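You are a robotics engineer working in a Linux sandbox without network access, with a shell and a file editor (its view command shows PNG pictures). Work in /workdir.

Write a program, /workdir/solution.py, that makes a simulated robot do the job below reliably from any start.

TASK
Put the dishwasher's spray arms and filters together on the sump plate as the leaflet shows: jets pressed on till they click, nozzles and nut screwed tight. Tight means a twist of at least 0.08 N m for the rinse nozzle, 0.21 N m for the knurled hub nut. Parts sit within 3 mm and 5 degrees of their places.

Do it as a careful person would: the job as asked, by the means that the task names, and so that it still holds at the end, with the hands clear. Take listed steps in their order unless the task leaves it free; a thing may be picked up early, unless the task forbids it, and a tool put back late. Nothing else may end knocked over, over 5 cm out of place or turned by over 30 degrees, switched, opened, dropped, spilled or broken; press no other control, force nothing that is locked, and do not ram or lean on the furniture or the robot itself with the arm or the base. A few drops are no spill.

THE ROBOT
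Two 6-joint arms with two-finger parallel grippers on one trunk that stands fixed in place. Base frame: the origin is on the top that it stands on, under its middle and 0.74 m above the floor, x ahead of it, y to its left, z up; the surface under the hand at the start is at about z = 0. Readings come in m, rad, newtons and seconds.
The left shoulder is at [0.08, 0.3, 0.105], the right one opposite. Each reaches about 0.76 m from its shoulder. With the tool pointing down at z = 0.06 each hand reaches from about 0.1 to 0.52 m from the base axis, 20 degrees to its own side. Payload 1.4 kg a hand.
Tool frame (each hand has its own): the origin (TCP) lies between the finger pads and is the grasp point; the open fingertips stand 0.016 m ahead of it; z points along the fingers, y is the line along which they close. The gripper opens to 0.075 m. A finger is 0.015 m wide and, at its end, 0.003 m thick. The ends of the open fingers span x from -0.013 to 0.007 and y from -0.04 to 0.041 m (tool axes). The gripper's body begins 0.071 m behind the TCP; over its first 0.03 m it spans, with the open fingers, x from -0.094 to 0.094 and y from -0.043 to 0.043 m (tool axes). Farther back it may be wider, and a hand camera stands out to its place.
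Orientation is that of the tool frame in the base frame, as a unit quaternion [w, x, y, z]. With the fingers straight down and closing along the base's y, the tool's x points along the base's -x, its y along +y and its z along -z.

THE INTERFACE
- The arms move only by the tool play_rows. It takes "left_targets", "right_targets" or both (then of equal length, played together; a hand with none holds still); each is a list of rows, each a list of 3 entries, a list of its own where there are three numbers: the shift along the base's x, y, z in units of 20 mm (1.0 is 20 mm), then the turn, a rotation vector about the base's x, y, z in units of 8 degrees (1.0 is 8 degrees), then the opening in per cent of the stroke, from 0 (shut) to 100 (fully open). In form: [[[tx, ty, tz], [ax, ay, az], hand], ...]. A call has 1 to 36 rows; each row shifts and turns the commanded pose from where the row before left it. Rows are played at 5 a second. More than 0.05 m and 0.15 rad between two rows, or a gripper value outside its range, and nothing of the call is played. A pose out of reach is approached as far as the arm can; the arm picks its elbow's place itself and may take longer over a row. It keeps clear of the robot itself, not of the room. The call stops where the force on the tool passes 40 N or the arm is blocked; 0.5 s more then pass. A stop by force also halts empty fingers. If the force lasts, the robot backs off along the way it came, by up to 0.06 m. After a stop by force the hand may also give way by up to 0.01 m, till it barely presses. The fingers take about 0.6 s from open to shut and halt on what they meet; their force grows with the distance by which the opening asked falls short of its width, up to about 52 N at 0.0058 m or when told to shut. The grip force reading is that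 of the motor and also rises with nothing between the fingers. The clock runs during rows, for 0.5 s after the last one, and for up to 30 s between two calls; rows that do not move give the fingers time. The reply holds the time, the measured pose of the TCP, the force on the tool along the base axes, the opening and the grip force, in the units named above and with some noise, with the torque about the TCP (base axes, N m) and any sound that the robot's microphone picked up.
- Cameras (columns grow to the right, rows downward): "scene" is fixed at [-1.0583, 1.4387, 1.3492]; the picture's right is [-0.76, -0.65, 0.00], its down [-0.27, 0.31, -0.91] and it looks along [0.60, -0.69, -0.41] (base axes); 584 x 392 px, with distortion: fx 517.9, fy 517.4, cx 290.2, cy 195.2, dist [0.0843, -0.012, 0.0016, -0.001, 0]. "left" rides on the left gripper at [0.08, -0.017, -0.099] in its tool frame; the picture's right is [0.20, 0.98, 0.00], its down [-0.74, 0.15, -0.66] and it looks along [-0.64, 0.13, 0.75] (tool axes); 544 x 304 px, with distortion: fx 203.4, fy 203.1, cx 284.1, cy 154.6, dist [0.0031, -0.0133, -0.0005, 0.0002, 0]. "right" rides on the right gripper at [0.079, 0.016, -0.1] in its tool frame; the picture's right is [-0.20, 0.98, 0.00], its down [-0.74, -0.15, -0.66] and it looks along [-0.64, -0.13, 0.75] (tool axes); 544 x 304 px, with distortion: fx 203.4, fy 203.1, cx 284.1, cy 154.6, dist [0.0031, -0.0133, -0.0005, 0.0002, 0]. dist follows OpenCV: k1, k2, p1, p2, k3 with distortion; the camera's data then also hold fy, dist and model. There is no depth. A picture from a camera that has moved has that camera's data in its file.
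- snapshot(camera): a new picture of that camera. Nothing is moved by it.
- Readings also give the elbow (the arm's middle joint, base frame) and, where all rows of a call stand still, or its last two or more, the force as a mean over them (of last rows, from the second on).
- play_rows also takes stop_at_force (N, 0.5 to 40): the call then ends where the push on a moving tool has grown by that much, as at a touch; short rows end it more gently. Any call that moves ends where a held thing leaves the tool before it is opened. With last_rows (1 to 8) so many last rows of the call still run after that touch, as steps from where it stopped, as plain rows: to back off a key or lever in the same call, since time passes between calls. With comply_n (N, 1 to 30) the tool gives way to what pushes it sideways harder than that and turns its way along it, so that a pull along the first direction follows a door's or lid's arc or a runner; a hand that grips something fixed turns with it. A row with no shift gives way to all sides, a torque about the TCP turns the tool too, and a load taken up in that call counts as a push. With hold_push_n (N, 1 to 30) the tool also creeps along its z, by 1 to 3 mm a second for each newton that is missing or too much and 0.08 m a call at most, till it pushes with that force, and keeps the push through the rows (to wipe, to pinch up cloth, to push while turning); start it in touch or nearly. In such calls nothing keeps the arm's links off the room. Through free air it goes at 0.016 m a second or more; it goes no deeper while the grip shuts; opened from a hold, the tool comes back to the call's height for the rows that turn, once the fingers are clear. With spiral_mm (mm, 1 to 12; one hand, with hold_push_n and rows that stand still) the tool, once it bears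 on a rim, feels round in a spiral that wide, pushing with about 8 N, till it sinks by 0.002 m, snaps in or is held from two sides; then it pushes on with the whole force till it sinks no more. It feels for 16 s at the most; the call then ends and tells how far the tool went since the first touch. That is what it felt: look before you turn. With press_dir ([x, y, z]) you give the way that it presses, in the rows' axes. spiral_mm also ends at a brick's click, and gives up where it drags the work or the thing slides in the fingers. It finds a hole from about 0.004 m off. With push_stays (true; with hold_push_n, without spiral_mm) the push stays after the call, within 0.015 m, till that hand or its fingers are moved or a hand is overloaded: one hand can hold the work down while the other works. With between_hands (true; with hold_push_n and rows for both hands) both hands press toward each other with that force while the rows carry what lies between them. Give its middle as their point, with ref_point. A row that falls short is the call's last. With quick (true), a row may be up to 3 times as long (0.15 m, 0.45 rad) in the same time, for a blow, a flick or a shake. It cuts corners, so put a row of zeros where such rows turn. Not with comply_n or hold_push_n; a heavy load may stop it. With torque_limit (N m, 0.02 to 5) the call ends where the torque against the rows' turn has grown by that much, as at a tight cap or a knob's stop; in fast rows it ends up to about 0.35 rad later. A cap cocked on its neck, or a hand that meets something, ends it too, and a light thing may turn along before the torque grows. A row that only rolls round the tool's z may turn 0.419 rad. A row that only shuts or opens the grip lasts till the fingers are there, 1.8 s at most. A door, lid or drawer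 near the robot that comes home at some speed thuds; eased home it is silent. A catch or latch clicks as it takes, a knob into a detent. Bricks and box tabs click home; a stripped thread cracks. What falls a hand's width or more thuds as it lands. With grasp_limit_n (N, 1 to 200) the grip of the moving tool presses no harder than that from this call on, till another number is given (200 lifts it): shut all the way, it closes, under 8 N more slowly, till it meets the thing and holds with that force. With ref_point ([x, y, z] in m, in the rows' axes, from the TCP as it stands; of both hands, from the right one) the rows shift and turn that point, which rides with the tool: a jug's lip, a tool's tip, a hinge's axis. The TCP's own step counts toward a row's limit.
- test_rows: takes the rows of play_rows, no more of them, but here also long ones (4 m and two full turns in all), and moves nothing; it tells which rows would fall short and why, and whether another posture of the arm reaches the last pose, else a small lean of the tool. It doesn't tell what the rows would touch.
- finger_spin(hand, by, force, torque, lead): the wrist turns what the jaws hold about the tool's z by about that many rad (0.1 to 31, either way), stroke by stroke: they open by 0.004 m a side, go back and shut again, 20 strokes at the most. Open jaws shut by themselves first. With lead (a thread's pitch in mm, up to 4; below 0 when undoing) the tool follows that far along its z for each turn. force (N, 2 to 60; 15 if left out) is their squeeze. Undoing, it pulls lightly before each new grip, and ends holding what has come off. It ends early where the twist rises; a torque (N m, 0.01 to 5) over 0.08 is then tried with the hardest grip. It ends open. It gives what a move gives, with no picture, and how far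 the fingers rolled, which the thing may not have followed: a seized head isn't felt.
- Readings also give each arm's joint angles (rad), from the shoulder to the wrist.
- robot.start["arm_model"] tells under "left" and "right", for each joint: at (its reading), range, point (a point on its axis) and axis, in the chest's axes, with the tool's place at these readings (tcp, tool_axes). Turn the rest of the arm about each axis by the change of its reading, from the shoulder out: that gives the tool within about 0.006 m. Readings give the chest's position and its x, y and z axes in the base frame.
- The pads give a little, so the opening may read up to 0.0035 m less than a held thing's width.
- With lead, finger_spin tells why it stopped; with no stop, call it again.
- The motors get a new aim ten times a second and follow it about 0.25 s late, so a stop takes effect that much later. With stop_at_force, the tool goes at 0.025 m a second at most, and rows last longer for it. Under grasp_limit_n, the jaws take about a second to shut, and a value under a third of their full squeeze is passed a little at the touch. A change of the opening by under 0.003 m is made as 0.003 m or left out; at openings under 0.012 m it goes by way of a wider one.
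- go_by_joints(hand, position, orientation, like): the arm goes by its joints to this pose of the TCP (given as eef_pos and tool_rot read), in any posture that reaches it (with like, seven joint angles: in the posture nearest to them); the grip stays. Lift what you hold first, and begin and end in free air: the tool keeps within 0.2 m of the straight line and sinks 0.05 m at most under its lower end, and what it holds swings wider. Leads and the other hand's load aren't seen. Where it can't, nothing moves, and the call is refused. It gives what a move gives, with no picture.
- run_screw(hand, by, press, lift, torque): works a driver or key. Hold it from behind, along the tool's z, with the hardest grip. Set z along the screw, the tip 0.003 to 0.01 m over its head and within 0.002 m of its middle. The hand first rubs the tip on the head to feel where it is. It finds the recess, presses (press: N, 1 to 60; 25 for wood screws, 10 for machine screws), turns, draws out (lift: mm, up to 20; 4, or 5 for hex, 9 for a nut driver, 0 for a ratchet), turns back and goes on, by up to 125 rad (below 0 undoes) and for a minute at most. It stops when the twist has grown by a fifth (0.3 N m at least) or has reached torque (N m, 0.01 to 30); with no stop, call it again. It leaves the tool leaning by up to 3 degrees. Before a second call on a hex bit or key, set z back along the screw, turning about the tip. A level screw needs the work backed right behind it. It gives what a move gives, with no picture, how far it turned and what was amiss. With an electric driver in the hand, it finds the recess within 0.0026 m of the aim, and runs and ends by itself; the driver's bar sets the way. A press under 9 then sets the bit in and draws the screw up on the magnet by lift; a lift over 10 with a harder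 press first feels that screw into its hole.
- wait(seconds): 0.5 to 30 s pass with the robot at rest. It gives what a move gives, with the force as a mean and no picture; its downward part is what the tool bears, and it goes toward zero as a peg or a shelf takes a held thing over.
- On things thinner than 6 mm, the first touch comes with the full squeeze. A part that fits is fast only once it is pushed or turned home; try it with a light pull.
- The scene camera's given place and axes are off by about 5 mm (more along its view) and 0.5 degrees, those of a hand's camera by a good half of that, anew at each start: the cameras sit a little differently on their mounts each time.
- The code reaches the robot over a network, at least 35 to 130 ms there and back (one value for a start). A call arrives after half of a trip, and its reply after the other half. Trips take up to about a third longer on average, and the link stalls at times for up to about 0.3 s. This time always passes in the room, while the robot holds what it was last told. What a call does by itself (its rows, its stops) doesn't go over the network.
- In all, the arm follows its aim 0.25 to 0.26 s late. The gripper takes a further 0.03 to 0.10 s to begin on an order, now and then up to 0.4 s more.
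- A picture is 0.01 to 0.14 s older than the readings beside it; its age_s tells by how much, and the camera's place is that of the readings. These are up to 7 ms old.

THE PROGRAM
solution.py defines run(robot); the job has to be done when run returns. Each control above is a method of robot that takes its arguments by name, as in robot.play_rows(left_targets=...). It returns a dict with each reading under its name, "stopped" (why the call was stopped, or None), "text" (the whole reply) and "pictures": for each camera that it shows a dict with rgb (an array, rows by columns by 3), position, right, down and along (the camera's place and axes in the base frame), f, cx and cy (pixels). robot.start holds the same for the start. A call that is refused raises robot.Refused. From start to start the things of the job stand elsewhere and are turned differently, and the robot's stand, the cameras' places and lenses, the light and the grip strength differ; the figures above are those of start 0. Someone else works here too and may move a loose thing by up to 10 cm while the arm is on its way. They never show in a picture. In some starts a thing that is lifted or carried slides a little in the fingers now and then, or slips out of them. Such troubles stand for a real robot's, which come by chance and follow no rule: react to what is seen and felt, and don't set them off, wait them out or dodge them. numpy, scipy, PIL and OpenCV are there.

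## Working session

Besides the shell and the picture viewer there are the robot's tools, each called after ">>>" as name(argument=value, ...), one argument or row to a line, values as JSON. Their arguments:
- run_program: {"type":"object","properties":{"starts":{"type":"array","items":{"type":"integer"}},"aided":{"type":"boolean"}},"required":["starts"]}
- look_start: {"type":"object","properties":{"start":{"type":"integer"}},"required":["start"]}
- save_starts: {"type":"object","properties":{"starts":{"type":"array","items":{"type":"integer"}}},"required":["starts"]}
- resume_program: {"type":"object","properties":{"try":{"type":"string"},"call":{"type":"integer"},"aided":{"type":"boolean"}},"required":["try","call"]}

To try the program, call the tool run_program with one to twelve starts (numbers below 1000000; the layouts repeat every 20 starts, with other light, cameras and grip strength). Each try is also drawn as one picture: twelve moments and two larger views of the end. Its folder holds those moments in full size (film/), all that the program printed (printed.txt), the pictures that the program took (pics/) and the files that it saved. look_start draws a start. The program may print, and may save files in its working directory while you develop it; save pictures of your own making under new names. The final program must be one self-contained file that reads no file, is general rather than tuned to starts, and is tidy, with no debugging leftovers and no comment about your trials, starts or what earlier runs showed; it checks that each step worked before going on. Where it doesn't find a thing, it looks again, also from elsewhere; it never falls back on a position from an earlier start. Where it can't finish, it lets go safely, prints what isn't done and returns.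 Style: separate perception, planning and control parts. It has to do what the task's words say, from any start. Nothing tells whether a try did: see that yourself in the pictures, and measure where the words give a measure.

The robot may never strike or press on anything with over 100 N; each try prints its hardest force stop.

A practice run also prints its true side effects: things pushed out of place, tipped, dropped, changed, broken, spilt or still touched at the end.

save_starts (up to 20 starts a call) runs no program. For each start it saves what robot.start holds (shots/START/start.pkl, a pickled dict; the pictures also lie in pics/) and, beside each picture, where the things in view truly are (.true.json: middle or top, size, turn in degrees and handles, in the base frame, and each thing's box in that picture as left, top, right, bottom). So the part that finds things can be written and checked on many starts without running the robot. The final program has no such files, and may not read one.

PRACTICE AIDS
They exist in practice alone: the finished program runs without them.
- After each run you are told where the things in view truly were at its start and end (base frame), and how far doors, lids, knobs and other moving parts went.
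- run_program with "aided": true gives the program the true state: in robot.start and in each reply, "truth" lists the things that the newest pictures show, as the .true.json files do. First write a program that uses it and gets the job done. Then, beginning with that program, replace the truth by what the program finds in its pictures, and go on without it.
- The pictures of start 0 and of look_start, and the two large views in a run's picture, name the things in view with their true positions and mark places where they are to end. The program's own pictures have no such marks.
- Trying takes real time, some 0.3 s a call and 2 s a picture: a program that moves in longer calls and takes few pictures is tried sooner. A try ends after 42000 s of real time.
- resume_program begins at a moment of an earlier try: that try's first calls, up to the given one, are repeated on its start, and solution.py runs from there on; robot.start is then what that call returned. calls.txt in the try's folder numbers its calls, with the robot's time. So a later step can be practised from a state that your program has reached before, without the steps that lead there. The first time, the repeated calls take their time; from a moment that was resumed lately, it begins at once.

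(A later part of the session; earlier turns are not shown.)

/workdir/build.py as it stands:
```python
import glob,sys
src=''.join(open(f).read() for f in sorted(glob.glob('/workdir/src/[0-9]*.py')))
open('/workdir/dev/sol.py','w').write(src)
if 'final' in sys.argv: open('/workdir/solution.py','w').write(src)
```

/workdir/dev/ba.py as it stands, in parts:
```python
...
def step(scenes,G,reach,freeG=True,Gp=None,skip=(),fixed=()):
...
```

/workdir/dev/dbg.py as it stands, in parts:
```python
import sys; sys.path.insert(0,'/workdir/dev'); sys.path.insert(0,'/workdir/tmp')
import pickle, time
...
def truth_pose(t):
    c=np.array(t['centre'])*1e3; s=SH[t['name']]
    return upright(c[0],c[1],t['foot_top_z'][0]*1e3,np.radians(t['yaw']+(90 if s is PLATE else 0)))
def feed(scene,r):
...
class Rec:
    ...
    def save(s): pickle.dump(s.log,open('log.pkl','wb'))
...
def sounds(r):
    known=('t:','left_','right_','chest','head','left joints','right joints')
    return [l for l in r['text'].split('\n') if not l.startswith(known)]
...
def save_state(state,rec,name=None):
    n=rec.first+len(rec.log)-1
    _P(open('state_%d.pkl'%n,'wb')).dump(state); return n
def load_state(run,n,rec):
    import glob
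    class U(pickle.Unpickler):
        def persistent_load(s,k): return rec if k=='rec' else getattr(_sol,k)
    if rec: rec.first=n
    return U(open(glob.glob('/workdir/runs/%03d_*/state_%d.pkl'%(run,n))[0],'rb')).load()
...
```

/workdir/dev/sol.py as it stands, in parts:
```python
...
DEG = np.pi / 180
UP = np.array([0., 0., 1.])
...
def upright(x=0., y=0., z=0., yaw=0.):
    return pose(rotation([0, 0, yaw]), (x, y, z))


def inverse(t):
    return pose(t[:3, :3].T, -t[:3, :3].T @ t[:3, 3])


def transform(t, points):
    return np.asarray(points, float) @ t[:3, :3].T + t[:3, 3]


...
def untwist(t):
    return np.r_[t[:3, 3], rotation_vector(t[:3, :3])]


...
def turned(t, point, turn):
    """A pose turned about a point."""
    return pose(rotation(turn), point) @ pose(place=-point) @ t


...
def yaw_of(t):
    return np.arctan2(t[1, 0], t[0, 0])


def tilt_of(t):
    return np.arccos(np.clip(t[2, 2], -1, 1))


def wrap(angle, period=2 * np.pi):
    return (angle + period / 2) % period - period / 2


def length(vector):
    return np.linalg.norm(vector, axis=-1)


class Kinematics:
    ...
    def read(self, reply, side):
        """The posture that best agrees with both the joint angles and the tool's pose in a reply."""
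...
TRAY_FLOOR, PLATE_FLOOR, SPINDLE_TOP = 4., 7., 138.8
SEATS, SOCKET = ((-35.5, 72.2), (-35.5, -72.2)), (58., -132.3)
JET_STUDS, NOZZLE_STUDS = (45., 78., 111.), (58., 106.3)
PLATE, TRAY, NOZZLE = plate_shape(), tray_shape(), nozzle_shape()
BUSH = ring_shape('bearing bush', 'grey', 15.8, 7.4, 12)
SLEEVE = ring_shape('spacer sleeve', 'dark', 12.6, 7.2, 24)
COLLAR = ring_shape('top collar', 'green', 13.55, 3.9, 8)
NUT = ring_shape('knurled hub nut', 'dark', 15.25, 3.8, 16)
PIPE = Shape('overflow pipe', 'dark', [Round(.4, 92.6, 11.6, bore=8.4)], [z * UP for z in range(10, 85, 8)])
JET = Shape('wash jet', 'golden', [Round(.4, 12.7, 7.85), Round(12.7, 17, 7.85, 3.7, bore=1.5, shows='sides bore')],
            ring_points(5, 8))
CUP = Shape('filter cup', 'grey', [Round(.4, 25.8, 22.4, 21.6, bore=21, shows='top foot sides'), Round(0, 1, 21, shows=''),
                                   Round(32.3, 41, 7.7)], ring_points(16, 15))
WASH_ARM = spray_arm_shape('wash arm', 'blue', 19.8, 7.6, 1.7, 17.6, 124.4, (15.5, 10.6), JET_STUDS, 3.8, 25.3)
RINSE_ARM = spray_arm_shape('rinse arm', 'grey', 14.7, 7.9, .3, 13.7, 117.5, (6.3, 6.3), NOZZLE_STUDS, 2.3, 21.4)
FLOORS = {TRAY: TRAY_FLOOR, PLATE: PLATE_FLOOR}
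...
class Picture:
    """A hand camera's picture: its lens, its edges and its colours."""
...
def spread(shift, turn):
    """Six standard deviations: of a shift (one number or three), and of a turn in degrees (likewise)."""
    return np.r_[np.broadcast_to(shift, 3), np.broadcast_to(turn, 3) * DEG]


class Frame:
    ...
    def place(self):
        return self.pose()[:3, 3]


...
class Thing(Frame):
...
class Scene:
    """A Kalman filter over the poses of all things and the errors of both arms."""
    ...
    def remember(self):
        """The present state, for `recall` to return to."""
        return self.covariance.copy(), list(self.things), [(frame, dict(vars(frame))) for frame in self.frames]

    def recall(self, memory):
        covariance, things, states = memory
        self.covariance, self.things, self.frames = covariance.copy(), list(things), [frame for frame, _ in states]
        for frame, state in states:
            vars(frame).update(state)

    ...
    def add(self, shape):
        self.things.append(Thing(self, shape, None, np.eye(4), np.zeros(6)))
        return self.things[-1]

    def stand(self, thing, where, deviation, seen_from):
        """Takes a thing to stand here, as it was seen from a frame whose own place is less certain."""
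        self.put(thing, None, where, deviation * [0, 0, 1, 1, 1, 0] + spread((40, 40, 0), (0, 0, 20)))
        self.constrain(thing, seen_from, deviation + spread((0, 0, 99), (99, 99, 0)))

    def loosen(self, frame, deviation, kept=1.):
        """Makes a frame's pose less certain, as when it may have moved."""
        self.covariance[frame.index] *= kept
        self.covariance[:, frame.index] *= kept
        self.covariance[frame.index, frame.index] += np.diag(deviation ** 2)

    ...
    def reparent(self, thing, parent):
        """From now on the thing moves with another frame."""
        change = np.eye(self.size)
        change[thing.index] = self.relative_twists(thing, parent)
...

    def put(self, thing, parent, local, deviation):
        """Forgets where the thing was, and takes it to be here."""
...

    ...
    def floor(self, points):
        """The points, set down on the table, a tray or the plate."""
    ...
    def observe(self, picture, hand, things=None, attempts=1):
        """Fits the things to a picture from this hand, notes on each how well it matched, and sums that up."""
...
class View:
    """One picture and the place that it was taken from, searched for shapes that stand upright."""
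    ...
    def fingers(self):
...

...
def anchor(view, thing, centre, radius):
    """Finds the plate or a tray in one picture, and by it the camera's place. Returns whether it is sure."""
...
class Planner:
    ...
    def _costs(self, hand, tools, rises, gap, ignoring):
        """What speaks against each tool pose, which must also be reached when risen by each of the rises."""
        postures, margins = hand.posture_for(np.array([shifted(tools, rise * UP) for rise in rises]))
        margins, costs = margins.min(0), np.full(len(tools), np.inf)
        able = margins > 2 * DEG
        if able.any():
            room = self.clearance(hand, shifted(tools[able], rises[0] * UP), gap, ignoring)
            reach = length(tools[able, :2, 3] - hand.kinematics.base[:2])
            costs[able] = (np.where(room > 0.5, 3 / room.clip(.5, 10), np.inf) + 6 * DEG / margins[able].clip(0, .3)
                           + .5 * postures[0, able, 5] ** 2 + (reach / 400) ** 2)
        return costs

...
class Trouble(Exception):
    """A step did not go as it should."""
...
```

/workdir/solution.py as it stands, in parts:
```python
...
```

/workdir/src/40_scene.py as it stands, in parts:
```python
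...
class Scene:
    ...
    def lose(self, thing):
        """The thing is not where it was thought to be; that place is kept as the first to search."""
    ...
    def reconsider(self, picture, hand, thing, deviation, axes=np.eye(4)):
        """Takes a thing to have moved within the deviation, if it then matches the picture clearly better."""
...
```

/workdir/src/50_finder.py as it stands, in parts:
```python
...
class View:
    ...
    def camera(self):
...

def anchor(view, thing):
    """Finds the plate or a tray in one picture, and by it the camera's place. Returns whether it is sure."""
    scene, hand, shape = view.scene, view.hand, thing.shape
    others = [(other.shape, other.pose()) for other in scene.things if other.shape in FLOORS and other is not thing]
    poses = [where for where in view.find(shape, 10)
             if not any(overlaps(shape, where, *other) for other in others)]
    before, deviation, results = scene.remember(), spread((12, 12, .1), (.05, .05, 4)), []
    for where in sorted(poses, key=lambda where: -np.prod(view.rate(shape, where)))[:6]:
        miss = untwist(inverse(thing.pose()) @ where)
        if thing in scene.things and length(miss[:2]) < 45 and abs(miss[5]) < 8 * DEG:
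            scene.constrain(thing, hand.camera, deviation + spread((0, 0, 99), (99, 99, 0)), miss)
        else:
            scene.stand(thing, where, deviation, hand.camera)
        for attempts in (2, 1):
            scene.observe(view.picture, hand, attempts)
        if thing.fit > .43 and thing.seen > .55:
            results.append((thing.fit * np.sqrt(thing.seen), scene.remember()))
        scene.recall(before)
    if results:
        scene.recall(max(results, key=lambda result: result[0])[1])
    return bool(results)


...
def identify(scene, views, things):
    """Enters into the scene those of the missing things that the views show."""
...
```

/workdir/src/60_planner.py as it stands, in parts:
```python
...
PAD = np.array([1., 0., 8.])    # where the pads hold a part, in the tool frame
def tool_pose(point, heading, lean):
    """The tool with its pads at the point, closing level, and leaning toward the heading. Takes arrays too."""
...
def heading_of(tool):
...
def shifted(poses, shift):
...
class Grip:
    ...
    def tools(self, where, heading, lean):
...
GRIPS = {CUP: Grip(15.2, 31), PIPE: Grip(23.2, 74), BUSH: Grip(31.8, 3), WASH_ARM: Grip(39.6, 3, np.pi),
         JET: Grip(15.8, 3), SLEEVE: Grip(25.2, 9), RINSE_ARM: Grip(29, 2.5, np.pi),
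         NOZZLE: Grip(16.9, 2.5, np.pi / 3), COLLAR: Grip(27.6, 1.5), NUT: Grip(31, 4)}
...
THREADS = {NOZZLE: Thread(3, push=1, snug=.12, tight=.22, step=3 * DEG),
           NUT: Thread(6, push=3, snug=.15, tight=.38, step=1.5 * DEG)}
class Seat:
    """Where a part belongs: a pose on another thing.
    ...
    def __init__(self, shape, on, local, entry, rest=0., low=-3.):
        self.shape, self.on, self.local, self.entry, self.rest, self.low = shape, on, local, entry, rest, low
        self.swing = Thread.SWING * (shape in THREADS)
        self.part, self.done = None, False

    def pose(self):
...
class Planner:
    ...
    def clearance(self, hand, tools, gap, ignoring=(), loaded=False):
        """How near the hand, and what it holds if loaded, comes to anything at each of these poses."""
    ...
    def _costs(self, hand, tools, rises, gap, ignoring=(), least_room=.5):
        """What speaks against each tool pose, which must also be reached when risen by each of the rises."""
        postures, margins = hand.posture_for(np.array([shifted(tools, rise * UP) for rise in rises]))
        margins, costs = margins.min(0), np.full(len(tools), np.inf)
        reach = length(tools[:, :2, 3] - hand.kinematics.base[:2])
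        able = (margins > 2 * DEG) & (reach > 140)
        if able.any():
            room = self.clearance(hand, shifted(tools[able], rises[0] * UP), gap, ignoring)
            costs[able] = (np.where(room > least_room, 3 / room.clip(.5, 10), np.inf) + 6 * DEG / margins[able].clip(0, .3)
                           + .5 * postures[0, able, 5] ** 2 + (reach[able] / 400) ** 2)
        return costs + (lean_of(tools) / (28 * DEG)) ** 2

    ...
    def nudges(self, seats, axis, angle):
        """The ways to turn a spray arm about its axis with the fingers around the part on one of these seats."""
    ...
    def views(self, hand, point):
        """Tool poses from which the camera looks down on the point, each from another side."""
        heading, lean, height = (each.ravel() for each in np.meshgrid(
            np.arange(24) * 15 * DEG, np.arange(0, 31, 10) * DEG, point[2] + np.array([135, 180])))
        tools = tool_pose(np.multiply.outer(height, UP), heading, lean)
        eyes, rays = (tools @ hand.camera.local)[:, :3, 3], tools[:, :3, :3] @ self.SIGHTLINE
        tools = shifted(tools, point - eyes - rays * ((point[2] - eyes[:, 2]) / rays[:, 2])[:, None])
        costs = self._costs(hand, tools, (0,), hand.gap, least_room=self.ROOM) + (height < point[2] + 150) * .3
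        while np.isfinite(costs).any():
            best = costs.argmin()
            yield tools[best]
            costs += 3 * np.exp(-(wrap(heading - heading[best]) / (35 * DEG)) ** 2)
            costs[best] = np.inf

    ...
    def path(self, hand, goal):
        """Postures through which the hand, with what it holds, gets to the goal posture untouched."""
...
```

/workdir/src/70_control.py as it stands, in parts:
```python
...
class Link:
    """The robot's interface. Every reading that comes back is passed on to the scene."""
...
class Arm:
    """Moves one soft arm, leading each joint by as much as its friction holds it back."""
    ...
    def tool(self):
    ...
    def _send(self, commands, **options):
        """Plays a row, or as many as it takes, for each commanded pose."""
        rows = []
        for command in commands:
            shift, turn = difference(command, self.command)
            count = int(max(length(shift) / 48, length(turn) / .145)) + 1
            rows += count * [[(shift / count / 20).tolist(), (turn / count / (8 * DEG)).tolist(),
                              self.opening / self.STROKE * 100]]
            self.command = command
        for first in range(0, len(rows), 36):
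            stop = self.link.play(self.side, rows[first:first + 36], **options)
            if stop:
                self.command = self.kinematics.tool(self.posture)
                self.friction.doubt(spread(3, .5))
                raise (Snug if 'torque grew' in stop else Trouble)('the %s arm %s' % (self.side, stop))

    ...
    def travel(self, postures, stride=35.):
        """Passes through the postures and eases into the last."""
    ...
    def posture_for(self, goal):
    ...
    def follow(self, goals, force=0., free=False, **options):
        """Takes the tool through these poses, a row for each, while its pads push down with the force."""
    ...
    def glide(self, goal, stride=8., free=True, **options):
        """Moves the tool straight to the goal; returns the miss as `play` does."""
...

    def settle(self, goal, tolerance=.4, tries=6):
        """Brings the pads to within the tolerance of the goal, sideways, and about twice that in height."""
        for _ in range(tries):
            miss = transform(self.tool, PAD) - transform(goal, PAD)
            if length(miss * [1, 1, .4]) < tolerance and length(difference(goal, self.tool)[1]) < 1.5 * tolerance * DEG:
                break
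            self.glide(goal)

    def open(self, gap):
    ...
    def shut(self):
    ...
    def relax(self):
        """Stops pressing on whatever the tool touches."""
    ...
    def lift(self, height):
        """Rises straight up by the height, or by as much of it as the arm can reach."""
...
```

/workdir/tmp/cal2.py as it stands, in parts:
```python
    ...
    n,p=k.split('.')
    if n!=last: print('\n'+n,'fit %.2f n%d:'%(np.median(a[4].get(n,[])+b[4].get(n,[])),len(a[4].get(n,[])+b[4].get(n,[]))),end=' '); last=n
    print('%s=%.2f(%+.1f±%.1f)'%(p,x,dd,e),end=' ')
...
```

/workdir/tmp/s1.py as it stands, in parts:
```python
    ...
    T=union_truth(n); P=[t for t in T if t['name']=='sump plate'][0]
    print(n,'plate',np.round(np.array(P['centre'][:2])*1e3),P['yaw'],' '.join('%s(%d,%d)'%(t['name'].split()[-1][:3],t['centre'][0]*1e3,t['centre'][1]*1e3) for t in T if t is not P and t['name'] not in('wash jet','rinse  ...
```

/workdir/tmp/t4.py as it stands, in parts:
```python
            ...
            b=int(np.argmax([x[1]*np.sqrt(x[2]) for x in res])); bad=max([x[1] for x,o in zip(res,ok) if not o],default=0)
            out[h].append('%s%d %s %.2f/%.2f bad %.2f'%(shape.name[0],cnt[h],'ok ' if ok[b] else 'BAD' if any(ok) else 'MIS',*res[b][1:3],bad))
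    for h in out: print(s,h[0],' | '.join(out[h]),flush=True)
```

```bash
cd /workdir; python3 - <<'E'
def sub(p,a,b,cnt=1):
    s=open(p).read(); assert a in s,(p,a); open(p,'w').write(s.replace(a,b,cnt))
p='src/60_planner.py'
sub(p,"able = (margins > 2 * DEG) & (reach > 140)","able = margins > 2 * DEG")
sub(p,"        while np.isfinite(costs).any():","        costs[length(tools[:, :2, 3] - hand.kinematics.base[:2]) < 140] = np.inf\n        while np.isfinite(costs).any():")
E
rm src/80_job.py
cat > src/80_station.py <<'E'


# ======================================================================== the job: looking and getting about

SHIFTED = spread((6, 6, 0), (0, 0, 4))          # how far a thing may have been pushed on the table
SWUNG = spread((.3, .3, .7), (.7, 3, 5))        # how far a spray arm may have tipped and turned on the spindle
TIPPED = spread((1, .5, 1), (.5, 4, 1))         # how far it may give way under a part
SLID = spread((3, .1, 3), (.3, 5, .3))          # how far a part may have slid between the pads


class Station:
    """The two arms, and what they know of the things on the table."""

    MIDDLE = np.array([310., 0, 0])     # of the table between the two arms

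    def __init__(self, robot):
        self.scene = Scene(robot.start)
        self.link, self.planner = Link(robot, self.scene), Planner(self.scene)
        self.arms = {side: Arm(self.link, side) for side in self.scene.hands}
        for side, hand in self.scene.hands.items():
            self.scene.observe(Picture(robot.start['pictures'][side]), hand)

    def go(self, arm, goal):
        posture, margin = arm.hand.posture_for(goal)
        if margin < 0:
            raise Trouble('the %s arm cannot reach far enough' % arm.side)
        arm.travel(self.planner.path(arm.hand, posture))
        if length(arm.tool[:3, 3] - goal[:3, 3]) > 20:
            raise Trouble('the %s arm did not get to its goal' % arm.side)

    def park(self, arm):
        outward = np.sign(arm.kinematics.base[1])
        goal = tool_pose(arm.kinematics.base + [120, 150 * outward, 95], 50 * DEG * outward, 20 * DEG)
        if length(arm.tool[:3, 3] - goal[:3, 3]) > 30:
            self.go(arm, goal)

    def use(self, side):
        """One arm, once the other is out of its way."""
        self.park(self.arms['left' if side == 'right' else 'right'])
        return self.arms[side]

    def look(self, arm, attempts=1):
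        picture = self.link.picture(arm.side)
        self.scene.observe(picture, arm.hand, attempts)
        return picture

    def shows(self, picture, arm, thing, deviation):
        """Whether the picture bears out that the thing is in its place, or within the deviation of it."""
        if thing.fit < .27:
            self.scene.reconsider(picture, arm.hand, thing, deviation)
        return thing.fit > .17

    def tour(self, arm, point):
        """Pictures of a point, from one side after another."""
        if arm.opening:
            arm.open(arm.STROKE)
        for goal in self.planner.views(arm.hand, point):
            try:
                self.go(arm, goal)
            except Trouble:
                continue
            yield self.link.picture(arm.side)

    def find_base(self, arm, thing, centre, radius):
        """Finds the plate or a tray, and checks it from a second side."""
        tour = self.tour(arm, centre)
        if not any(anchor(View(picture, arm.hand, centre, radius), thing) for picture in islice(tour, 6)):
            raise Trouble('the %s is not to be found' % thing.shape.name)
        for picture in islice(tour, 1):
            self.scene.observe(picture, arm.hand, 2)

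    def _views(self, centre, radius, count):
        arm, views = self.use('left' if centre[1] > 0 else 'right'), []
        for picture in islice(self.tour(arm, centre), count):
            self.scene.observe(picture, arm.hand, 2)
            views.append(View(picture, arm.hand, centre, radius))
        return views

    def seek(self, things, spots, radius=130):
        """Looks for missing things around these spots first, and then all over the table."""
        elsewhere = [np.array([x, y, 0.]) for x in (220, 400) for y in range(-540, 541, 180)]
        elsewhere.sort(key=lambda point: length(np.array(spots) - point).min())
        for centres, radius, count in [(spots, radius, 4)] + [([point], 130, 3) for point in elsewhere]:
            views = [view for centre in centres for view in self._views(centre * [1, 1, 0], radius, count)]
            identify(self.scene, views, things)
            things = [thing for thing in things if thing not in self.scene.things]
            if not things:
                return
        raise Trouble('not to be found: ' + ', '.join(thing.shape.name for thing in things))

    def survey(self, plate, parts):
        """Finds the plate, the tray on either side of it, and the parts."""
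        trays = []
        for side, outward in (('left', 1), ('right', -1)):
            arm = self.use(side)
            self.find_base(arm, plate, plate.place if plate in self.scene.things else self.MIDDLE, 200)
            trays.insert(0, Thing(self.scene, TRAY))
            self.find_base(arm, trays[0], plate.place + [0, 310 * outward, 0], 150)
        self.seek(parts, [tray.place for tray in trays], 200)
        across = trays[1].place - trays[0].place
        self.planner.keep_out = LEAFLET, upright(*trays[0].place + across / 2, np.arctan2(-across[0], across[1]))
E
cat > src/85_fitting.py <<'E'


# ======================================================================== the job: fitting one part

class Fitting:
    """One hand takes one part, brings it to its seat and fastens it there."""

    AIMS = [(0, 0, 0)] * 2 + [(np.cos(angle), np.sin(angle), 0) for angle in np.arange(5) * 144 * DEG]

    def __init__(self, station, plan, seat):
        self.station, self.scene, self.arm = station, station.scene, station.use(plan.side)
        self.plan, self.part, self.seat, self.grip = plan, plan.part, seat, GRIPS[seat.shape]
        self.on_arm = seat.on.shape is not PLATE
        self.clicks, self.taken_at = station.link.clicks, None

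    @property
    def rise(self):
        """How far above its seat the part is."""
        return transform(inverse(self.seat.pose()), self.part.place)[2]

    @property
    def held(self):
        return self.part.parent is self.arm.hand.tool

    def _grasping(self, heading, rise=0.):
        return shifted(self.grip.tools(self.part.pose(), heading, self.plan.lean), rise * UP)

    def _holding(self, rise, aim=(0, 0, 0)):
        """The tool's pose at which the part that it holds stands over its seat."""
        where = self.seat.pose() @ upright(*np.add(aim, rise * UP))
        turn = self.plan.fitting + self.seat.swing - heading_of(where @ inverse(self.part.local))
        long = self.part.shape.reach > 50
        return where @ upright(yaw=turn - long * wrap(turn, np.pi)) @ inverse(self.part.local)

    def _check_part(self):
        """Makes sure that the part, and what stands around it, is where it was."""
        picture = self.station.look(self.arm)
        if self.part is self.seat.part:
            self.scene.reconsider(picture, self.arm.hand, self.seat.on, SWUNG if self.on_arm else SHIFTED)
        near = [thing for thing in self.scene.things if thing.parent is None and thing.shape not in FLOORS
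                and thing.seen > .75 and length(thing.place - self.part.place) < 110 and thing.fit < .1]
        for thing in dict.fromkeys([self.part] + near):
            if not self.station.shows(picture, self.arm, thing, SHIFTED):
                self.scene.lose(thing)
                raise Trouble('the %s is not where it was' % thing.shape.name)

    def _shut(self):
        self.arm.shut()
        if not -3 < self.arm.hand.gap - self.grip.width < 2.5:
            raise Trouble('the fingers did not get hold of the %s' % self.part.shape.name)

    def take(self):
        arm, part = self.arm, self.part
        turn = self.plan.taking - yaw_of(part.pose())

        def grasp(rise=0.):
            return self._grasping(yaw_of(part.pose()) + turn if self.grip.period else self.plan.taking, rise)

        arm.open(self.grip.opening)
        self.station.go(arm, grasp(30))
        self._check_part()
        if self.station.planner.clearance(arm.hand, grasp()[None], self.grip.opening, [part])[0] < -.5:
            raise Trouble('there is no room to take the %s' % part.shape.name)
        above = part.shape.height - self.grip.tips + 5
        arm.glide(grasp(above))
        self._check_part()
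        arm.settle(grasp(above), 1.2, 3)
        if arm.glide(grasp())[2] > 7:
            raise Trouble('the fingers met something beside the %s' % part.shape.name)
        arm.settle(grasp(), .8, 4)
        self._shut()
        self.scene.loosen(part, spread((1, 1, 0), (0, 0, 3 * bool(self.grip.period))))
        self.station.look(arm)
        self.scene.reparent(part, arm.hand.tool)
        self.taken_at = arm.tool

    def _check_approach(self):
        """Makes sure of the seat, and of how the part sits in the fingers."""
        picture, hand, support = self.station.look(self.arm), self.arm.hand, self.seat.on
        self.scene.reconsider(picture, hand, self.part, SLID, inverse(self.part.local) @ pose(place=PAD))
        if hand.gap < self.grip.width - 4:
            raise Trouble('the %s slipped out of the fingers' % self.part.shape.name)
        if not self.station.shows(picture, self.arm, support, 2 * SWUNG if self.on_arm else SHIFTED):
            raise Moved('the %s is not where it was' % support.shape.name)

    def _caught(self, aim):
        """Whether the part has stayed above where it was lowered to."""
        if not self.on_arm:
            return self.rise > aim + 5.5 + 2 * (aim < 0)
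        before = self.scene.remember()
        self.scene.loosen(self.seat.on, TIPPED)
        self.station.look(self.arm, 2)
        rise = self.rise
        self.scene.recall(before)
        return rise > 5.2

    def _feel_round(self, rise, aim):
        angles = np.linspace(0, 4 * np.pi, 21)[1:]
        circle = np.minimum(angles / 3, 2.2)[:, None] * np.c_[np.cos(angles), np.sin(angles), 0 * angles]
        self.arm.follow([self._holding(rise, aim + step) for step in [*circle, circle[-1] / 2, np.zeros(3)]])

    def _lower(self, aim):
        """Lowers the part as far as it goes, feeling round where it catches. Returns whether it got down."""
        rise = self.seat.entry + 3
        while rise > self.seat.low:
            rise = max(rise - 12, self.seat.low)
            self.arm.glide(self._holding(rise, aim), 3., free=False)
            if self.part.shape is NUT:
                self._feel_round(rise, aim)
            elif self._caught(rise):
                self._feel_round(rise, aim)
                if self._caught(rise):
                    return False
        return True

    def insert(self):
        arm, seat = self.arm, self.seat
        arm.lift(28)
        self.station.go(arm, self._holding(seat.entry + 12))
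        self._check_approach()
        for aim in self.AIMS:
            arm.glide(self._holding(seat.entry + 3, aim))
            for _ in range(1 + (seat.shape is NOZZLE)):
                self.station.look(arm)
                arm.settle(self._holding(seat.entry + 3, aim), tries=5)
            if self._lower(aim):
                break
            arm.glide(self._holding(seat.entry + 5, aim), 3., free=False)
            self.scene.loosen(seat.on, SWUNG if self.on_arm else SHIFTED / 8)
            self._check_approach()
            if self.rise < 5.2:
                arm.glide(shifted(arm.tool, (self.rise - seat.entry - 5) * UP), 3., free=False)
                break
        else:
            raise Trouble('the %s does not go onto its seat' % seat.shape.name)
        seat.part = self.part

    def press(self):
        """Presses a jet on until it clicks. The hand follows the wash arm, which tips under the push."""
        arm, level, support = self.arm, self._holding(self.seat.rest), self.seat.on.pose()
        outward = np.sign(self.seat.local[0, 3])
        tipped = turned(level, transform(support, [12 * outward, 0, 8.5]), 5.5 * DEG * outward * support[:3, 1])
        arm.glide(tipped, 3., free=False)
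        drift = np.zeros(3)
        for force in range(6, 37, 3):
            drift = drift * [1, 1, 0] + (transform(arm.tool, PAD) - transform(tipped, PAD)) * [-.5, -.5, 1]
            arm.follow([shifted(tipped, drift)], force)
            if self.station.link.clicks > self.clicks:
                break
        for share in (.5, 0):
            arm.follow([shifted(tipped, drift)], share * force)
        arm.glide(level, 4., free=False)
        arm.settle(level, .8, 2, free=False)
        if self.station.link.clicks == self.clicks:
            raise Trouble('the wash jet did not click')

    def _arc(self, start, end, step):
        """The tool's poses as it turns about the part, between two angles from the middle of its swing."""
        return [self._grasping(self.plan.fitting + angle)
                for angle in np.linspace(start, end, int(abs(end - start) / step) + 2)[1:]]

    @property
    def _angle(self):
        return wrap(heading_of(self.arm.tool) - self.plan.fitting)

    def _stroke(self, thread):
        """Turns the part through one swing of the hand, and returns the twist if it has come tight."""
        try:
            self.arm.follow(self._arc(self._angle, -thread.SWING, 7.5 * DEG), thread.push, torque_limit=thread.snug)
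        except Snug:
            for goal in self._arc(self._angle, -thread.SWING - 2 * DEG, thread.step):
                self.arm.follow([goal], thread.push)
                if self.arm.twist > thread.tight:
                    twist = self.arm.twist
                    self.arm.relax()
                    return twist
        return None

    def screw(self):
        """Screws the part on stroke by stroke until it is tight, and returns the twist that it took."""
        arm, seat, thread = self.arm, self.seat, THREADS[self.part.shape]
        self._settle_on_seat(seat.rest)
        for _ in range(int(1.5 * thread.turn / (2 * thread.SWING))):
            start, rise = self._angle, self.rise
            twist = self._stroke(thread)
            seat.turned += start - self._angle
            self._settle_on_seat(max(rise - seat.rest * (start - self._angle) / thread.turn, 0) * (not twist))
            if twist:
                return twist
            arm.open(self.grip.width + 9)
            arm.follow(self._arc(self._angle, thread.SWING, 8 * DEG), free=True)
            self.scene.loosen(seat.on, SWUNG / 2 if self.on_arm else SHIFTED / 20)
            self._check_part()
            arm.settle(self._grasping(self.plan.fitting + thread.SWING), 1.2, 2)
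            self._shut()
        raise Trouble('the %s does not come tight' % seat.shape.name)

    def _settle_on_seat(self, rise):
        """From now on the part is taken to ride on its seat."""
        yaw = yaw_of(inverse(self.seat.pose()) @ self.part.pose())
        turn = 2 if self.part.shape.reach > 50 else 20 * bool(self.part.shape.period)
        self.scene.put(self.part, self.seat.on, self.seat.local @ upright(z=rise, yaw=yaw), spread((.3, .3, .5), (.7, .7, turn)))

    def let_go(self):
        """Opens the fingers and lifts them clear."""
        self.arm.relax()
        self.arm.open(max(self.grip.width + 9, self.arm.opening))
        if self.part is self.seat.part:
            if self.held:
                self._settle_on_seat(0)
            self.scene.loosen(self.seat.on, SWUNG if self.on_arm else SHIFTED / 12)
        self.arm.lift(max(self.seat.entry + 8 - max(self.seat.low, 0), 25) if self.part is self.seat.part else 28)

    def confirm(self):
        """Makes sure that the part sits in its place."""
        picture = self.station.look(self.arm, 2)
        if self.part.shape not in (JET, *THREADS):
            self.scene.reconsider(picture, self.arm.hand, self.part, spread((2, 2, 5), (4, 4, 4)))
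            miss = inverse(self.seat.pose()) @ self.part.pose()
            if length(miss[:3, 3]) > 3.5 or tilt_of(miss) > 7 * DEG:
                self.seat.part = None
                self.scene.reparent(self.part, None)
                raise Trouble('the %s does not sit right' % self.part.shape.name)

    def back_out(self):
        """After trouble, leaves the part on its seat or where it came from, and frees the hand."""
        arm, part = self.arm, self.part
        if self.held and part is not self.seat.part:
            arm.shut()
            if arm.hand.gap < self.grip.width - 4:
                self.scene.lose(part)
            else:
                arm.lift(np.clip(self.seat.entry + 12 - self.rise, 0, 100) if self.rise > -5 else 0)
                self.station.go(arm, shifted(self.taken_at, 28 * UP))
                arm.glide(shifted(self.taken_at, -UP), 4., free=False)
                self.scene.stand(part, upright(*self.scene.floor(part.place), yaw_of(part.pose())),
                                 spread((1.5, 1.5, .3), (.1, .1, 3)), arm.hand.tool)
        self.let_go()
E
cat > src/90_job.py <<'E'


# ======================================================================== the job: the leaflet's steps

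def leaflet(plate, wash_arm, rinse_arm):
    """The seats, in the order of the leaflet's steps. Nozzles go on so that the rinse arm stays balanced."""
    def on_spindle(shape, z, yaw=0., **more):
        return Seat(shape, plate, upright(0, 0, z, yaw), SPINDLE_TOP - z, **more)

    return [*(Seat(CUP, plate, upright(*place, 8), 12) for place in SEATS),
            Seat(PIPE, plate, upright(*SOCKET, 8), 19),
            on_spindle(BUSH, 52, low=8),
            on_spindle(WASH_ARM, 64, 90 * DEG),
            *(Seat(JET, wash_arm, upright(side * x, 0, 17.6), 8, rest=1, low=1.5) for side in (1, -1) for x in JET_STUDS),
            on_spindle(SLEEVE, 82),
            on_spindle(RINSE_ARM, 106, 35 * DEG),
            *(Seat(NOZZLE, rinse_arm, upright(side * x, 0, 13.7), 8, rest=2, low=1.5)
              for x in NOZZLE_STUDS for side in (1, -1)),
            on_spindle(COLLAR, 121),
            on_spindle(NUT, 129, rest=8, low=3)]


class Job:
    TRIES = 5

    def __init__(self, robot):
        self.station = Station(robot)
        self.scene, self.planner = self.station.scene, self.station.planner
        self.plate, wash_arm, rinse_arm = (Thing(self.scene, shape) for shape in (PLATE, WASH_ARM, RINSE_ARM))
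        self.seats = leaflet(self.plate, wash_arm, rinse_arm)
        self.parts = [{WASH_ARM: wash_arm, RINSE_ARM: rinse_arm}.get(seat.shape) or Thing(self.scene, seat.shape)
                      for seat in self.seats]
        self.spray_seats = [seat for seat in self.seats if seat.shape in (WASH_ARM, RINSE_ARM)]

    def persist(self, step, seat):
        """Tries a step until it works; before each new try, what has gone missing is found again."""
        for tries_left in reversed(range(self.TRIES)):
            try:
                self.find_missing()
                return step(seat)
            except Trouble as trouble:
                if not tries_left:
                    raise
                print('Trying again, because %s.' % trouble)
                if isinstance(trouble, Moved):
                    side = 'left' if self.plate.place[1] > 0 else 'right'
                    self.station.find_base(self.station.use(side), self.plate, self.plate.place, 130)

    def find_missing(self):
        for part in self.parts:
            if part not in self.scene.things:
                for seat in self.seats:
                    if seat.part is part:
                        seat.part, seat.turned = None, 0.
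                self.station.seek([part], [part.place])

    def fill(self, seat):
        """Brings a part to the seat, unless one is on it already, and fastens it."""
        seated = [other.part for other in self.seats]
        parts = [seat.part] if seat.part else [part for part in self.parts if part.shape is seat.shape and part not in seated]
        plans = self.planner.plans(parts, seat)
        if not plans:
            raise Trouble('no hand can bring a %s to its seat' % seat.shape.name)
        fitting = Fitting(self.station, plans[0], seat)
        try:
            fitting.take()
            if not seat.part:
                fitting.insert()
            if seat.shape is JET:
                fitting.press()
            elif seat.shape in THREADS:
                print('The %s is tight at %.2f N m.' % (seat.shape.name, fitting.screw()))
        except Trouble:
            fitting.back_out()
            raise
        fitting.let_go()
        fitting.confirm()
        seat.done = True

    def misalignment(self, seat):
        return wrap(yaw_of(seat.local) - yaw_of(seat.part.local), np.pi)

    def align(self, seat):
        """Turns a spray arm until it points as the leaflet shows, with the fingers loosely around its last part."""
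        ends = sorted((other for other in self.seats if other.on is seat.part), key=lambda end: -abs(end.local[0, 3]))[:2]
        for _ in range(4):
            if abs(self.misalignment(seat)) < 1.5 * DEG:
                return
            plans = self.planner.nudges(ends, seat.part.place, np.clip(self.misalignment(seat), -20 * DEG, 20 * DEG))
            if not plans:
                break
            self.nudge(seat, plans[0])
        if abs(self.misalignment(seat)) > 3 * DEG:
            raise Trouble('the %s does not point the right way' % seat.shape.name)

    def nudge(self, seat, plan):
        arm, grip, cage = self.station.use(plan.side), GRIPS[plan.part.shape], 2 * plan.part.shape.reach + 2

        def around(rise=0.):
            return shifted(grip.tools(plan.part.pose(), plan.taking, plan.lean), rise * UP)

        arm.open(grip.opening)
        self.station.go(arm, around(30))
        self.station.shows(self.station.look(arm), arm, seat.part, 2 * SWUNG)
        arm.glide(around(20))
        self.station.look(arm)
        arm.glide(around(2))
        arm.settle(around(2), .8, 3)
        arm.open(cage)
        angle = np.clip(self.misalignment(seat), -20 * DEG, 20 * DEG)
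        play = np.sign(angle) * (cage - grip.width) / 2.5 / abs(plan.part.local[0, 3])
        arm.follow([turned(around(2), seat.part.place, turn * UP)
                    for turn in np.linspace(0, angle + play, int(abs(angle) / DEG) + 4)[1:]])
        arm.open(grip.opening)
        seat.part.local = seat.part.local @ upright(yaw=angle)
        self.scene.loosen(seat.part, SWUNG / 2)
        arm.lift(25)
        self.station.look(arm, 2)

    def inspect(self):
        """Looks the work over from both sides, and notes how the spray arms point."""
        for side in self.station.arms:
            arm = self.station.use(side)
            for picture in islice(self.station.tour(arm, self.plate.place + 60 * UP), 2):
                self.scene.observe(picture, arm.hand, 2)
                for seat in self.spray_seats:
                    self.scene.reconsider(picture, arm.hand, seat.part, 2 * SWUNG)

    def assemble(self):
        self.station.survey(self.plate, self.parts)
        for seat in self.seats:
            if seat.shape in (SLEEVE, COLLAR):
                self.persist(self.align, self.spray_seats[seat.shape is COLLAR])
            self.persist(self.fill, seat)
        self.inspect()
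        for seat in self.spray_seats:
            self.persist(self.align, seat)

    def withdraw(self):
        """Takes both hands clear of the work."""
        for arm in self.station.arms.values():
            try:
                self.station.park(arm)
            except Trouble as trouble:
                print('A hand stays where it is, because %s.' % trouble)


def run(robot):
    job = Job(robot)
    try:
        job.assemble()
        print('Everything is fitted.')
    except Trouble as trouble:
        print('Stopped, because %s.' % trouble)
        print('Not done:', ', '.join(seat.shape.name for seat in job.seats if not seat.done) or 'pointing the spray arms')
    job.withdraw()
E
python3 - <<'E'
def sub(p,a,b,cnt=1):
    s=open(p).read(); assert a in s,(p,a); open(p,'w').write(s.replace(a,b,cnt))
sub('/workdir/src/60_planner.py',"self.part, self.done = None, False","self.part, self.turned, self.done = None, 0., False")
sub('/workdir/src/70_control.py',"def settle(self, goal, tolerance=.4, tries=6):","def settle(self, goal, tolerance=.4, tries=6, free=True):")
sub('/workdir/src/70_control.py',"            self.glide(goal)\n","            self.glide(goal, free=free)\n")
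sub('/workdir/src/85_fitting.py',"class Fitting:",'''class Moved(Trouble):
    """The plate is not where it was."""


class Fitting:''')
E
python3 build.py; python3 -c "
import sys; sys.path.insert(0,'dev'); import sol"; python3 -m pyflakes dev/sol.py 2>&1 | head
```

```text
python3.13: No module named pyflakes
```

```bash
cd /workdir; python3 - <<'E'
def sub(p,a,b,cnt=1):
    s=open(p).read(); assert a in s,(p,a); open(p,'w').write(s.replace(a,b,cnt))
def between(p,a,b,new):
    s=open(p).read(); i=s.index(a); j=s.index(b,i) if b else len(s); open(p,'w').write(s[:i]+new+s[j:])
p='src/50_finder.py'
sub(p,'''def anchor(view, thing):
    """Finds the plate or a tray in one picture, and by it the camera's place. Returns whether it is sure."""''','''def anchor(view, thing, unmoved):
    """Finds the plate or a tray in one picture, and by it the camera's place. Returns whether it is sure.

    A thing that is unmoved since the other hand saw it also tells how the two arms stand to each other.
    """''')
sub(p,"if thing in scene.things and length(miss[:2]) < 45","if unmoved and length(miss[:2]) < 45")
p='src/80_station.py'
sub(p,"def find_base(self, arm, thing, centre, radius):","def find_base(self, arm, thing, centre, radius, unmoved=False):")
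sub(p,"centre, radius), thing) for picture","centre, radius), thing, unmoved) for picture")
sub(p,"self.find_base(arm, plate, plate.place if plate in self.scene.things else self.MIDDLE, 200)","self.find_base(arm, plate, plate.place if trays else self.MIDDLE, 200, unmoved=bool(trays))")
p='src/85_fitting.py'
between(p,"        self._settle_on_seat(seat.rest)\n        for _ in range(int(1.5","    def _settle_on_seat",'''        while seat.turned < 1.5 * thread.turn:
            self._settle_on_seat(seat.rest * max(1 - seat.turned / thread.turn, 0))
            start, twist = self._angle, self._stroke(thread)
            seat.turned += start - self._angle
            if twist:
                self._settle_on_seat(0)
                return twist
            arm.open(self.grip.width + 9)
            arm.follow(self._arc(self._angle, thread.SWING, 8 * DEG), free=True)
            self.scene.loosen(seat.on, SWUNG / 2 if self.on_arm else SHIFTED / 20)
            self._look_at_seat()
            arm.settle(self._grasping(self.plan.fitting + thread.SWING), 1.2, 2)
            self._shut()
        raise Trouble('the %s does not come tight' % seat.shape.name)

''')
between(p,"    def _check_part","    def _shut",'''    def _look_at_seat(self):
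        picture, support = self.station.look(self.arm), self.seat.on
        if not self.station.shows(picture, self.arm, support, 2 * SWUNG if self.on_arm else SHIFTED):
            raise Moved('the %s is not where it was' % support.shape.name)
        return picture

    def _check_part(self):
        """Makes sure that the part, and what stands around it, is where it was."""
        picture = self._look_at_seat() if self.part is self.seat.part else self.station.look(self.arm)
        near = [thing for thing in self.scene.things if thing.parent is None and thing.shape not in FLOORS
                and thing.seen > .75 and length(thing.place - self.part.place) < 110 and thing.fit < .1]
        for thing in dict.fromkeys([self.part] + near):
            if not self.station.shows(picture, self.arm, thing, SHIFTED):
                self.scene.lose(thing)
                raise Trouble('the %s is not where it was' % thing.shape.name)

''')
between(p,"    def _check_approach","    def _caught",'''    def _check_approach(self):
        """Makes sure of the seat, and of how the part sits in the fingers."""
        if self.arm.hand.gap < self.grip.width - 4:
            raise Trouble('the %s slipped out of the fingers' % self.part.shape.name)
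        self.scene.reconsider(self._look_at_seat(), self.arm.hand, self.part, SLID, inverse(self.part.local) @ pose(place=PAD))

''')
between(p,"    def let_go","    def confirm",'''    def let_go(self):
        """Opens the fingers and lifts them clear."""
        self.arm.relax()
        self.arm.open(max(self.grip.width + 9, self.arm.opening))
        if self.part is self.seat.part:
            if self.held:
                self._settle_on_seat(0)
            self.scene.loosen(self.seat.on, SWUNG if self.on_arm else SHIFTED / 12)
            self.arm.lift(max(self.seat.entry + 8 - max(self.seat.low, 0), 25))
        else:
            if self.held:
                self.scene.lose(self.part)
            self.arm.lift(28)

''')
between(p,"    def back_out",None,'''    def put_back(self):
        """Sets a part that has not got onto its seat down where it came from."""
        arm, part = self.arm, self.part
        if self.held and part is not self.seat.part:
            arm.shut()
            if arm.hand.gap > self.grip.width - 4:
                if length(part.place[:2] - self.seat.pose()[:2, 3]) < 15:
                    arm.lift(max(self.seat.entry + 12 - self.rise, 0))
                self.station.go(arm, shifted(self.taken_at, 28 * UP))
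                arm.glide(shifted(self.taken_at, -UP), 4., free=False)
                self.scene.stand(part, upright(*self.scene.floor(part.place), yaw_of(part.pose())),
                                 spread((1.5, 1.5, .3), (.1, .1, 3)), arm.hand.tool)
''')
p='src/90_job.py'
sub(p,'''        except Trouble:
            fitting.back_out()
            raise
        fitting.let_go()
''','''        except Trouble:
            fitting.put_back()
            raise
        finally:
            fitting.let_go()
''')
E
python3 build.py
cat > dev/wrap.py <<'E'
"""dev harness: runs sol.run with tracing"""
import sys; sys.path.insert(0,'/workdir/dev')
import dbg
from dbg import *
import sol, traceback, os
def harness(robot,resume=None,body=None):
    rec=Rec(robot); out=open('trace.txt','w'); looks=[]; t0=time.process_time()
    call=lambda: rec.first+len(rec.log)-1
    def now():
        for n,k,r in rec.log[::-1]:
            if 't' in r: return r['t']
    def say(*a): print('[%d %.0fs]'%(call(),now()),*a,file=out,flush=True)
    dbg.say=say
    def truth(thing):
        for n,k,r in rec.log[:-3:-1]:
            T=[t for t in r.get('truth',[]) if t['name']==thing.shape.name]
            if T:
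                t=min(T,key=lambda t:length(np.array(t['centre'][:2])*1e3-thing.place[:2]))
                return '(true %s z%s yaw %s tilt %s)'%(np.array(t['centre'][:2])*1e3,np.array(t['foot_top_z'])*1e3,t['yaw'],t['tilt'])
        return ''
    def patch(cls,name,after=None,before=None):
        f0=getattr(cls,name)
        def f(self,*a,**k):
            if before: before(self,*a,**k)
            try: r=f0(self,*a,**k)
            except Trouble as e:
                if not getattr(e,'said',0) and not isinstance(e,Snug): say('  TROUBLE in',name,':',e); e.said=1
                raise
            if after: after(self,r,*a,**k)
            return r
        setattr(cls,name,f)
    def note(sc,r,pic,hand,*a,**k):
        if looks and looks[-1][0]==call(): looks.pop()
        looks.append((call(),hand.side,hand.camera.pose(),hand.tool.pose(),hand.gap,[(t.shape.name,t.pose(),t.fit,t.seen) for t in sc.things]))
    patch(Scene,'observe',note)
    st={}
    def rb(sc,pic,hand,thing,*a,**k): st['r']=(thing.pose(),thing.fit)
    def ra(sc,r,pic,hand,thing,*a,**k):
        note(sc,r,pic,hand)
        if thing.fit!=st['r'][1]: say('  reconsidered',thing.shape.name,'%.2f->%.2f'%(st['r'][1],thing.fit),untwist(inverse(st['r'][0])@thing.pose())*[1,1,1,57,57,57])
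    patch(Scene,'reconsider',ra,rb)
    def heard(l,r,*a,**k):
        s=[x[:150] for x in sounds(l.reply) if x and 'torque grew' not in x]
        if s: say('  robot:',s)
    patch(Link,'play',heard)
    F=lambda f:'fit %.2f/%.2f on %.2f/%.2f'%(f.part.fit,f.part.seen,f.seat.on.fit,f.seat.on.seen)
    rel=lambda f:untwist(inverse(f.seat.pose())@f.part.pose())*[1,1,1,57,57,57]
    patch(Station,'find_base',lambda s,r,arm,thing,*a,**k:say('base',arm.side,thing.shape.name,thing.place,'%.2f'%thing.fit))
    patch(sol,'identify',lambda sc,r,views,things:say('identify',len(views),'views:',' '.join('%s(%d,%d)'%(t.shape.name.split()[-1][:3],*t.place[:2]) if t in sc.things else t.shape.name+' MISSING' for t in things)))
    patch(Fitting,'__init__',lambda f,r,*a:say(' plan',f.plan.side,'cost %.1f lean %.0f take %.0f fit %.0f'%(f.plan.cost,f.plan.lean/DEG,wrap(f.plan.taking)/DEG,wrap(f.plan.fitting)/DEG),'from',f.part.place.round()))
    patch(Fitting,'_check_part',lambda f,r:st.setdefault('c',[]).append('%.2f/%.2f'%(f.part.fit,f.part.seen)))
    patch(Fitting,'take',lambda f,r:say(' took',st.pop('c',0),'gap %.1f'%f.arm.hand.gap,'fit %.2f'%f.part.fit,'in hand',transform(inverse(f.arm.tool),f.part.place)))
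    patch(Fitting,'_lower',lambda f,r,aim:say(' lowered',r,rel(f)[:3],truth(f.part)),lambda f,aim:say(' aim',np.array(aim)[:2],'at',rel(f)[:5],F(f),truth(f.part),truth(f.seat.on)))
    patch(Fitting,'_feel_round',None,lambda f,rise,aim:say('  feel round at',rise,'rise %.1f'%f.rise))
    def recall(sc,m):
        if sys._getframe(2).f_code.co_name=='_caught': f=sys._getframe(2).f_locals['self']; say('  seen rise %.1f'%f.rise,F(f))
    patch(Scene,'recall',None,recall)
    patch(Fitting,'press',lambda f,r:say(' pressed',st.get('F'),truth(f.part)))
    patch(Arm,'follow',lambda a,r,goals,force=0,*x,**k:st.update(F=max(force,st.get('F',0))))
    patch(Fitting,'_stroke',lambda f,r,t:st.setdefault('s',[]).append('%d/%.2f/%.0f'%(f._angle/DEG,f.arm.twist,f.arm.hand.gap)))
    patch(Fitting,'screw',lambda f,r:say(' tight %.2f'%r,'after %.0f'%(f.seat.turned/DEG),' '.join(st.pop('s',[])),truth(f.part)))
    patch(Fitting,'confirm',lambda f,r:say(' placed',rel(f),F(f),'support',untwist(f.seat.on.local)[3:]/DEG,truth(f.part)))
    for n in ('insert','put_back','let_go'): patch(Fitting,n)
    def step(job,seat):
        st.clear(); n=save_state(job,rec) if not os.path.exists('state_%d.pkl'%call()) else call()
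        say('STEP',job.seats.index(seat),seat.shape.name,'cpu %.0f'%(time.process_time()-t0))
    patch(Job,'fill',None,step)
    patch(Job,'nudge',lambda j,r,seat,plan:say(' nudged to %.1f'%(j.misalignment(seat)/DEG),'fit %.2f'%seat.part.fit,truth(seat.part)),lambda j,seat,plan:say(' nudge',seat.shape.name,'%.1f'%(j.misalignment(seat)/DEG),plan.side,'lean %.0f'%(plan.lean/DEG)))
    patch(Job,'inspect',lambda j,r:say('inspected',[round(j.misalignment(s)/DEG,1) for s in j.spray_seats],' '.join('%.2f'%s.part.fit for s in j.seats)))
    patch(Job,'align'); patch(Station,'go')
    try:
        if resume:
            job=load_state(*resume,rec); job.station.link.robot=rec
            if body: return body(job)
            def assemble(self):
                self.seats_all=self.seats
                Station.survey=lambda *a:None; f0=Job.persist
                Job.persist=lambda s,step,seat: None if seat.done and step==s.fill or (step==s.align and s.seats[11 if seat.shape is WASH_ARM else 17].done and not s.seats[-1].done) else f0(s,step,seat)
                a0(self)
            a0=Job.assemble; Job.assemble=assemble; sol.Job=lambda robot:job
        sol.run(rec)
    except Exception: say('CRASH',traceback.format_exc()); raise
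    finally:
        say('END cpu %.0f'%(time.process_time()-t0)); rec.save(); pickle.dump(looks,open('looks.pkl','wb'))
E
cat > solution.py <<'E'
import sys; sys.path.insert(0,'/workdir/dev')
from wrap import harness
def run(robot): harness(robot)
E
python3 -c "import solution"
```

```text
(no output)
```

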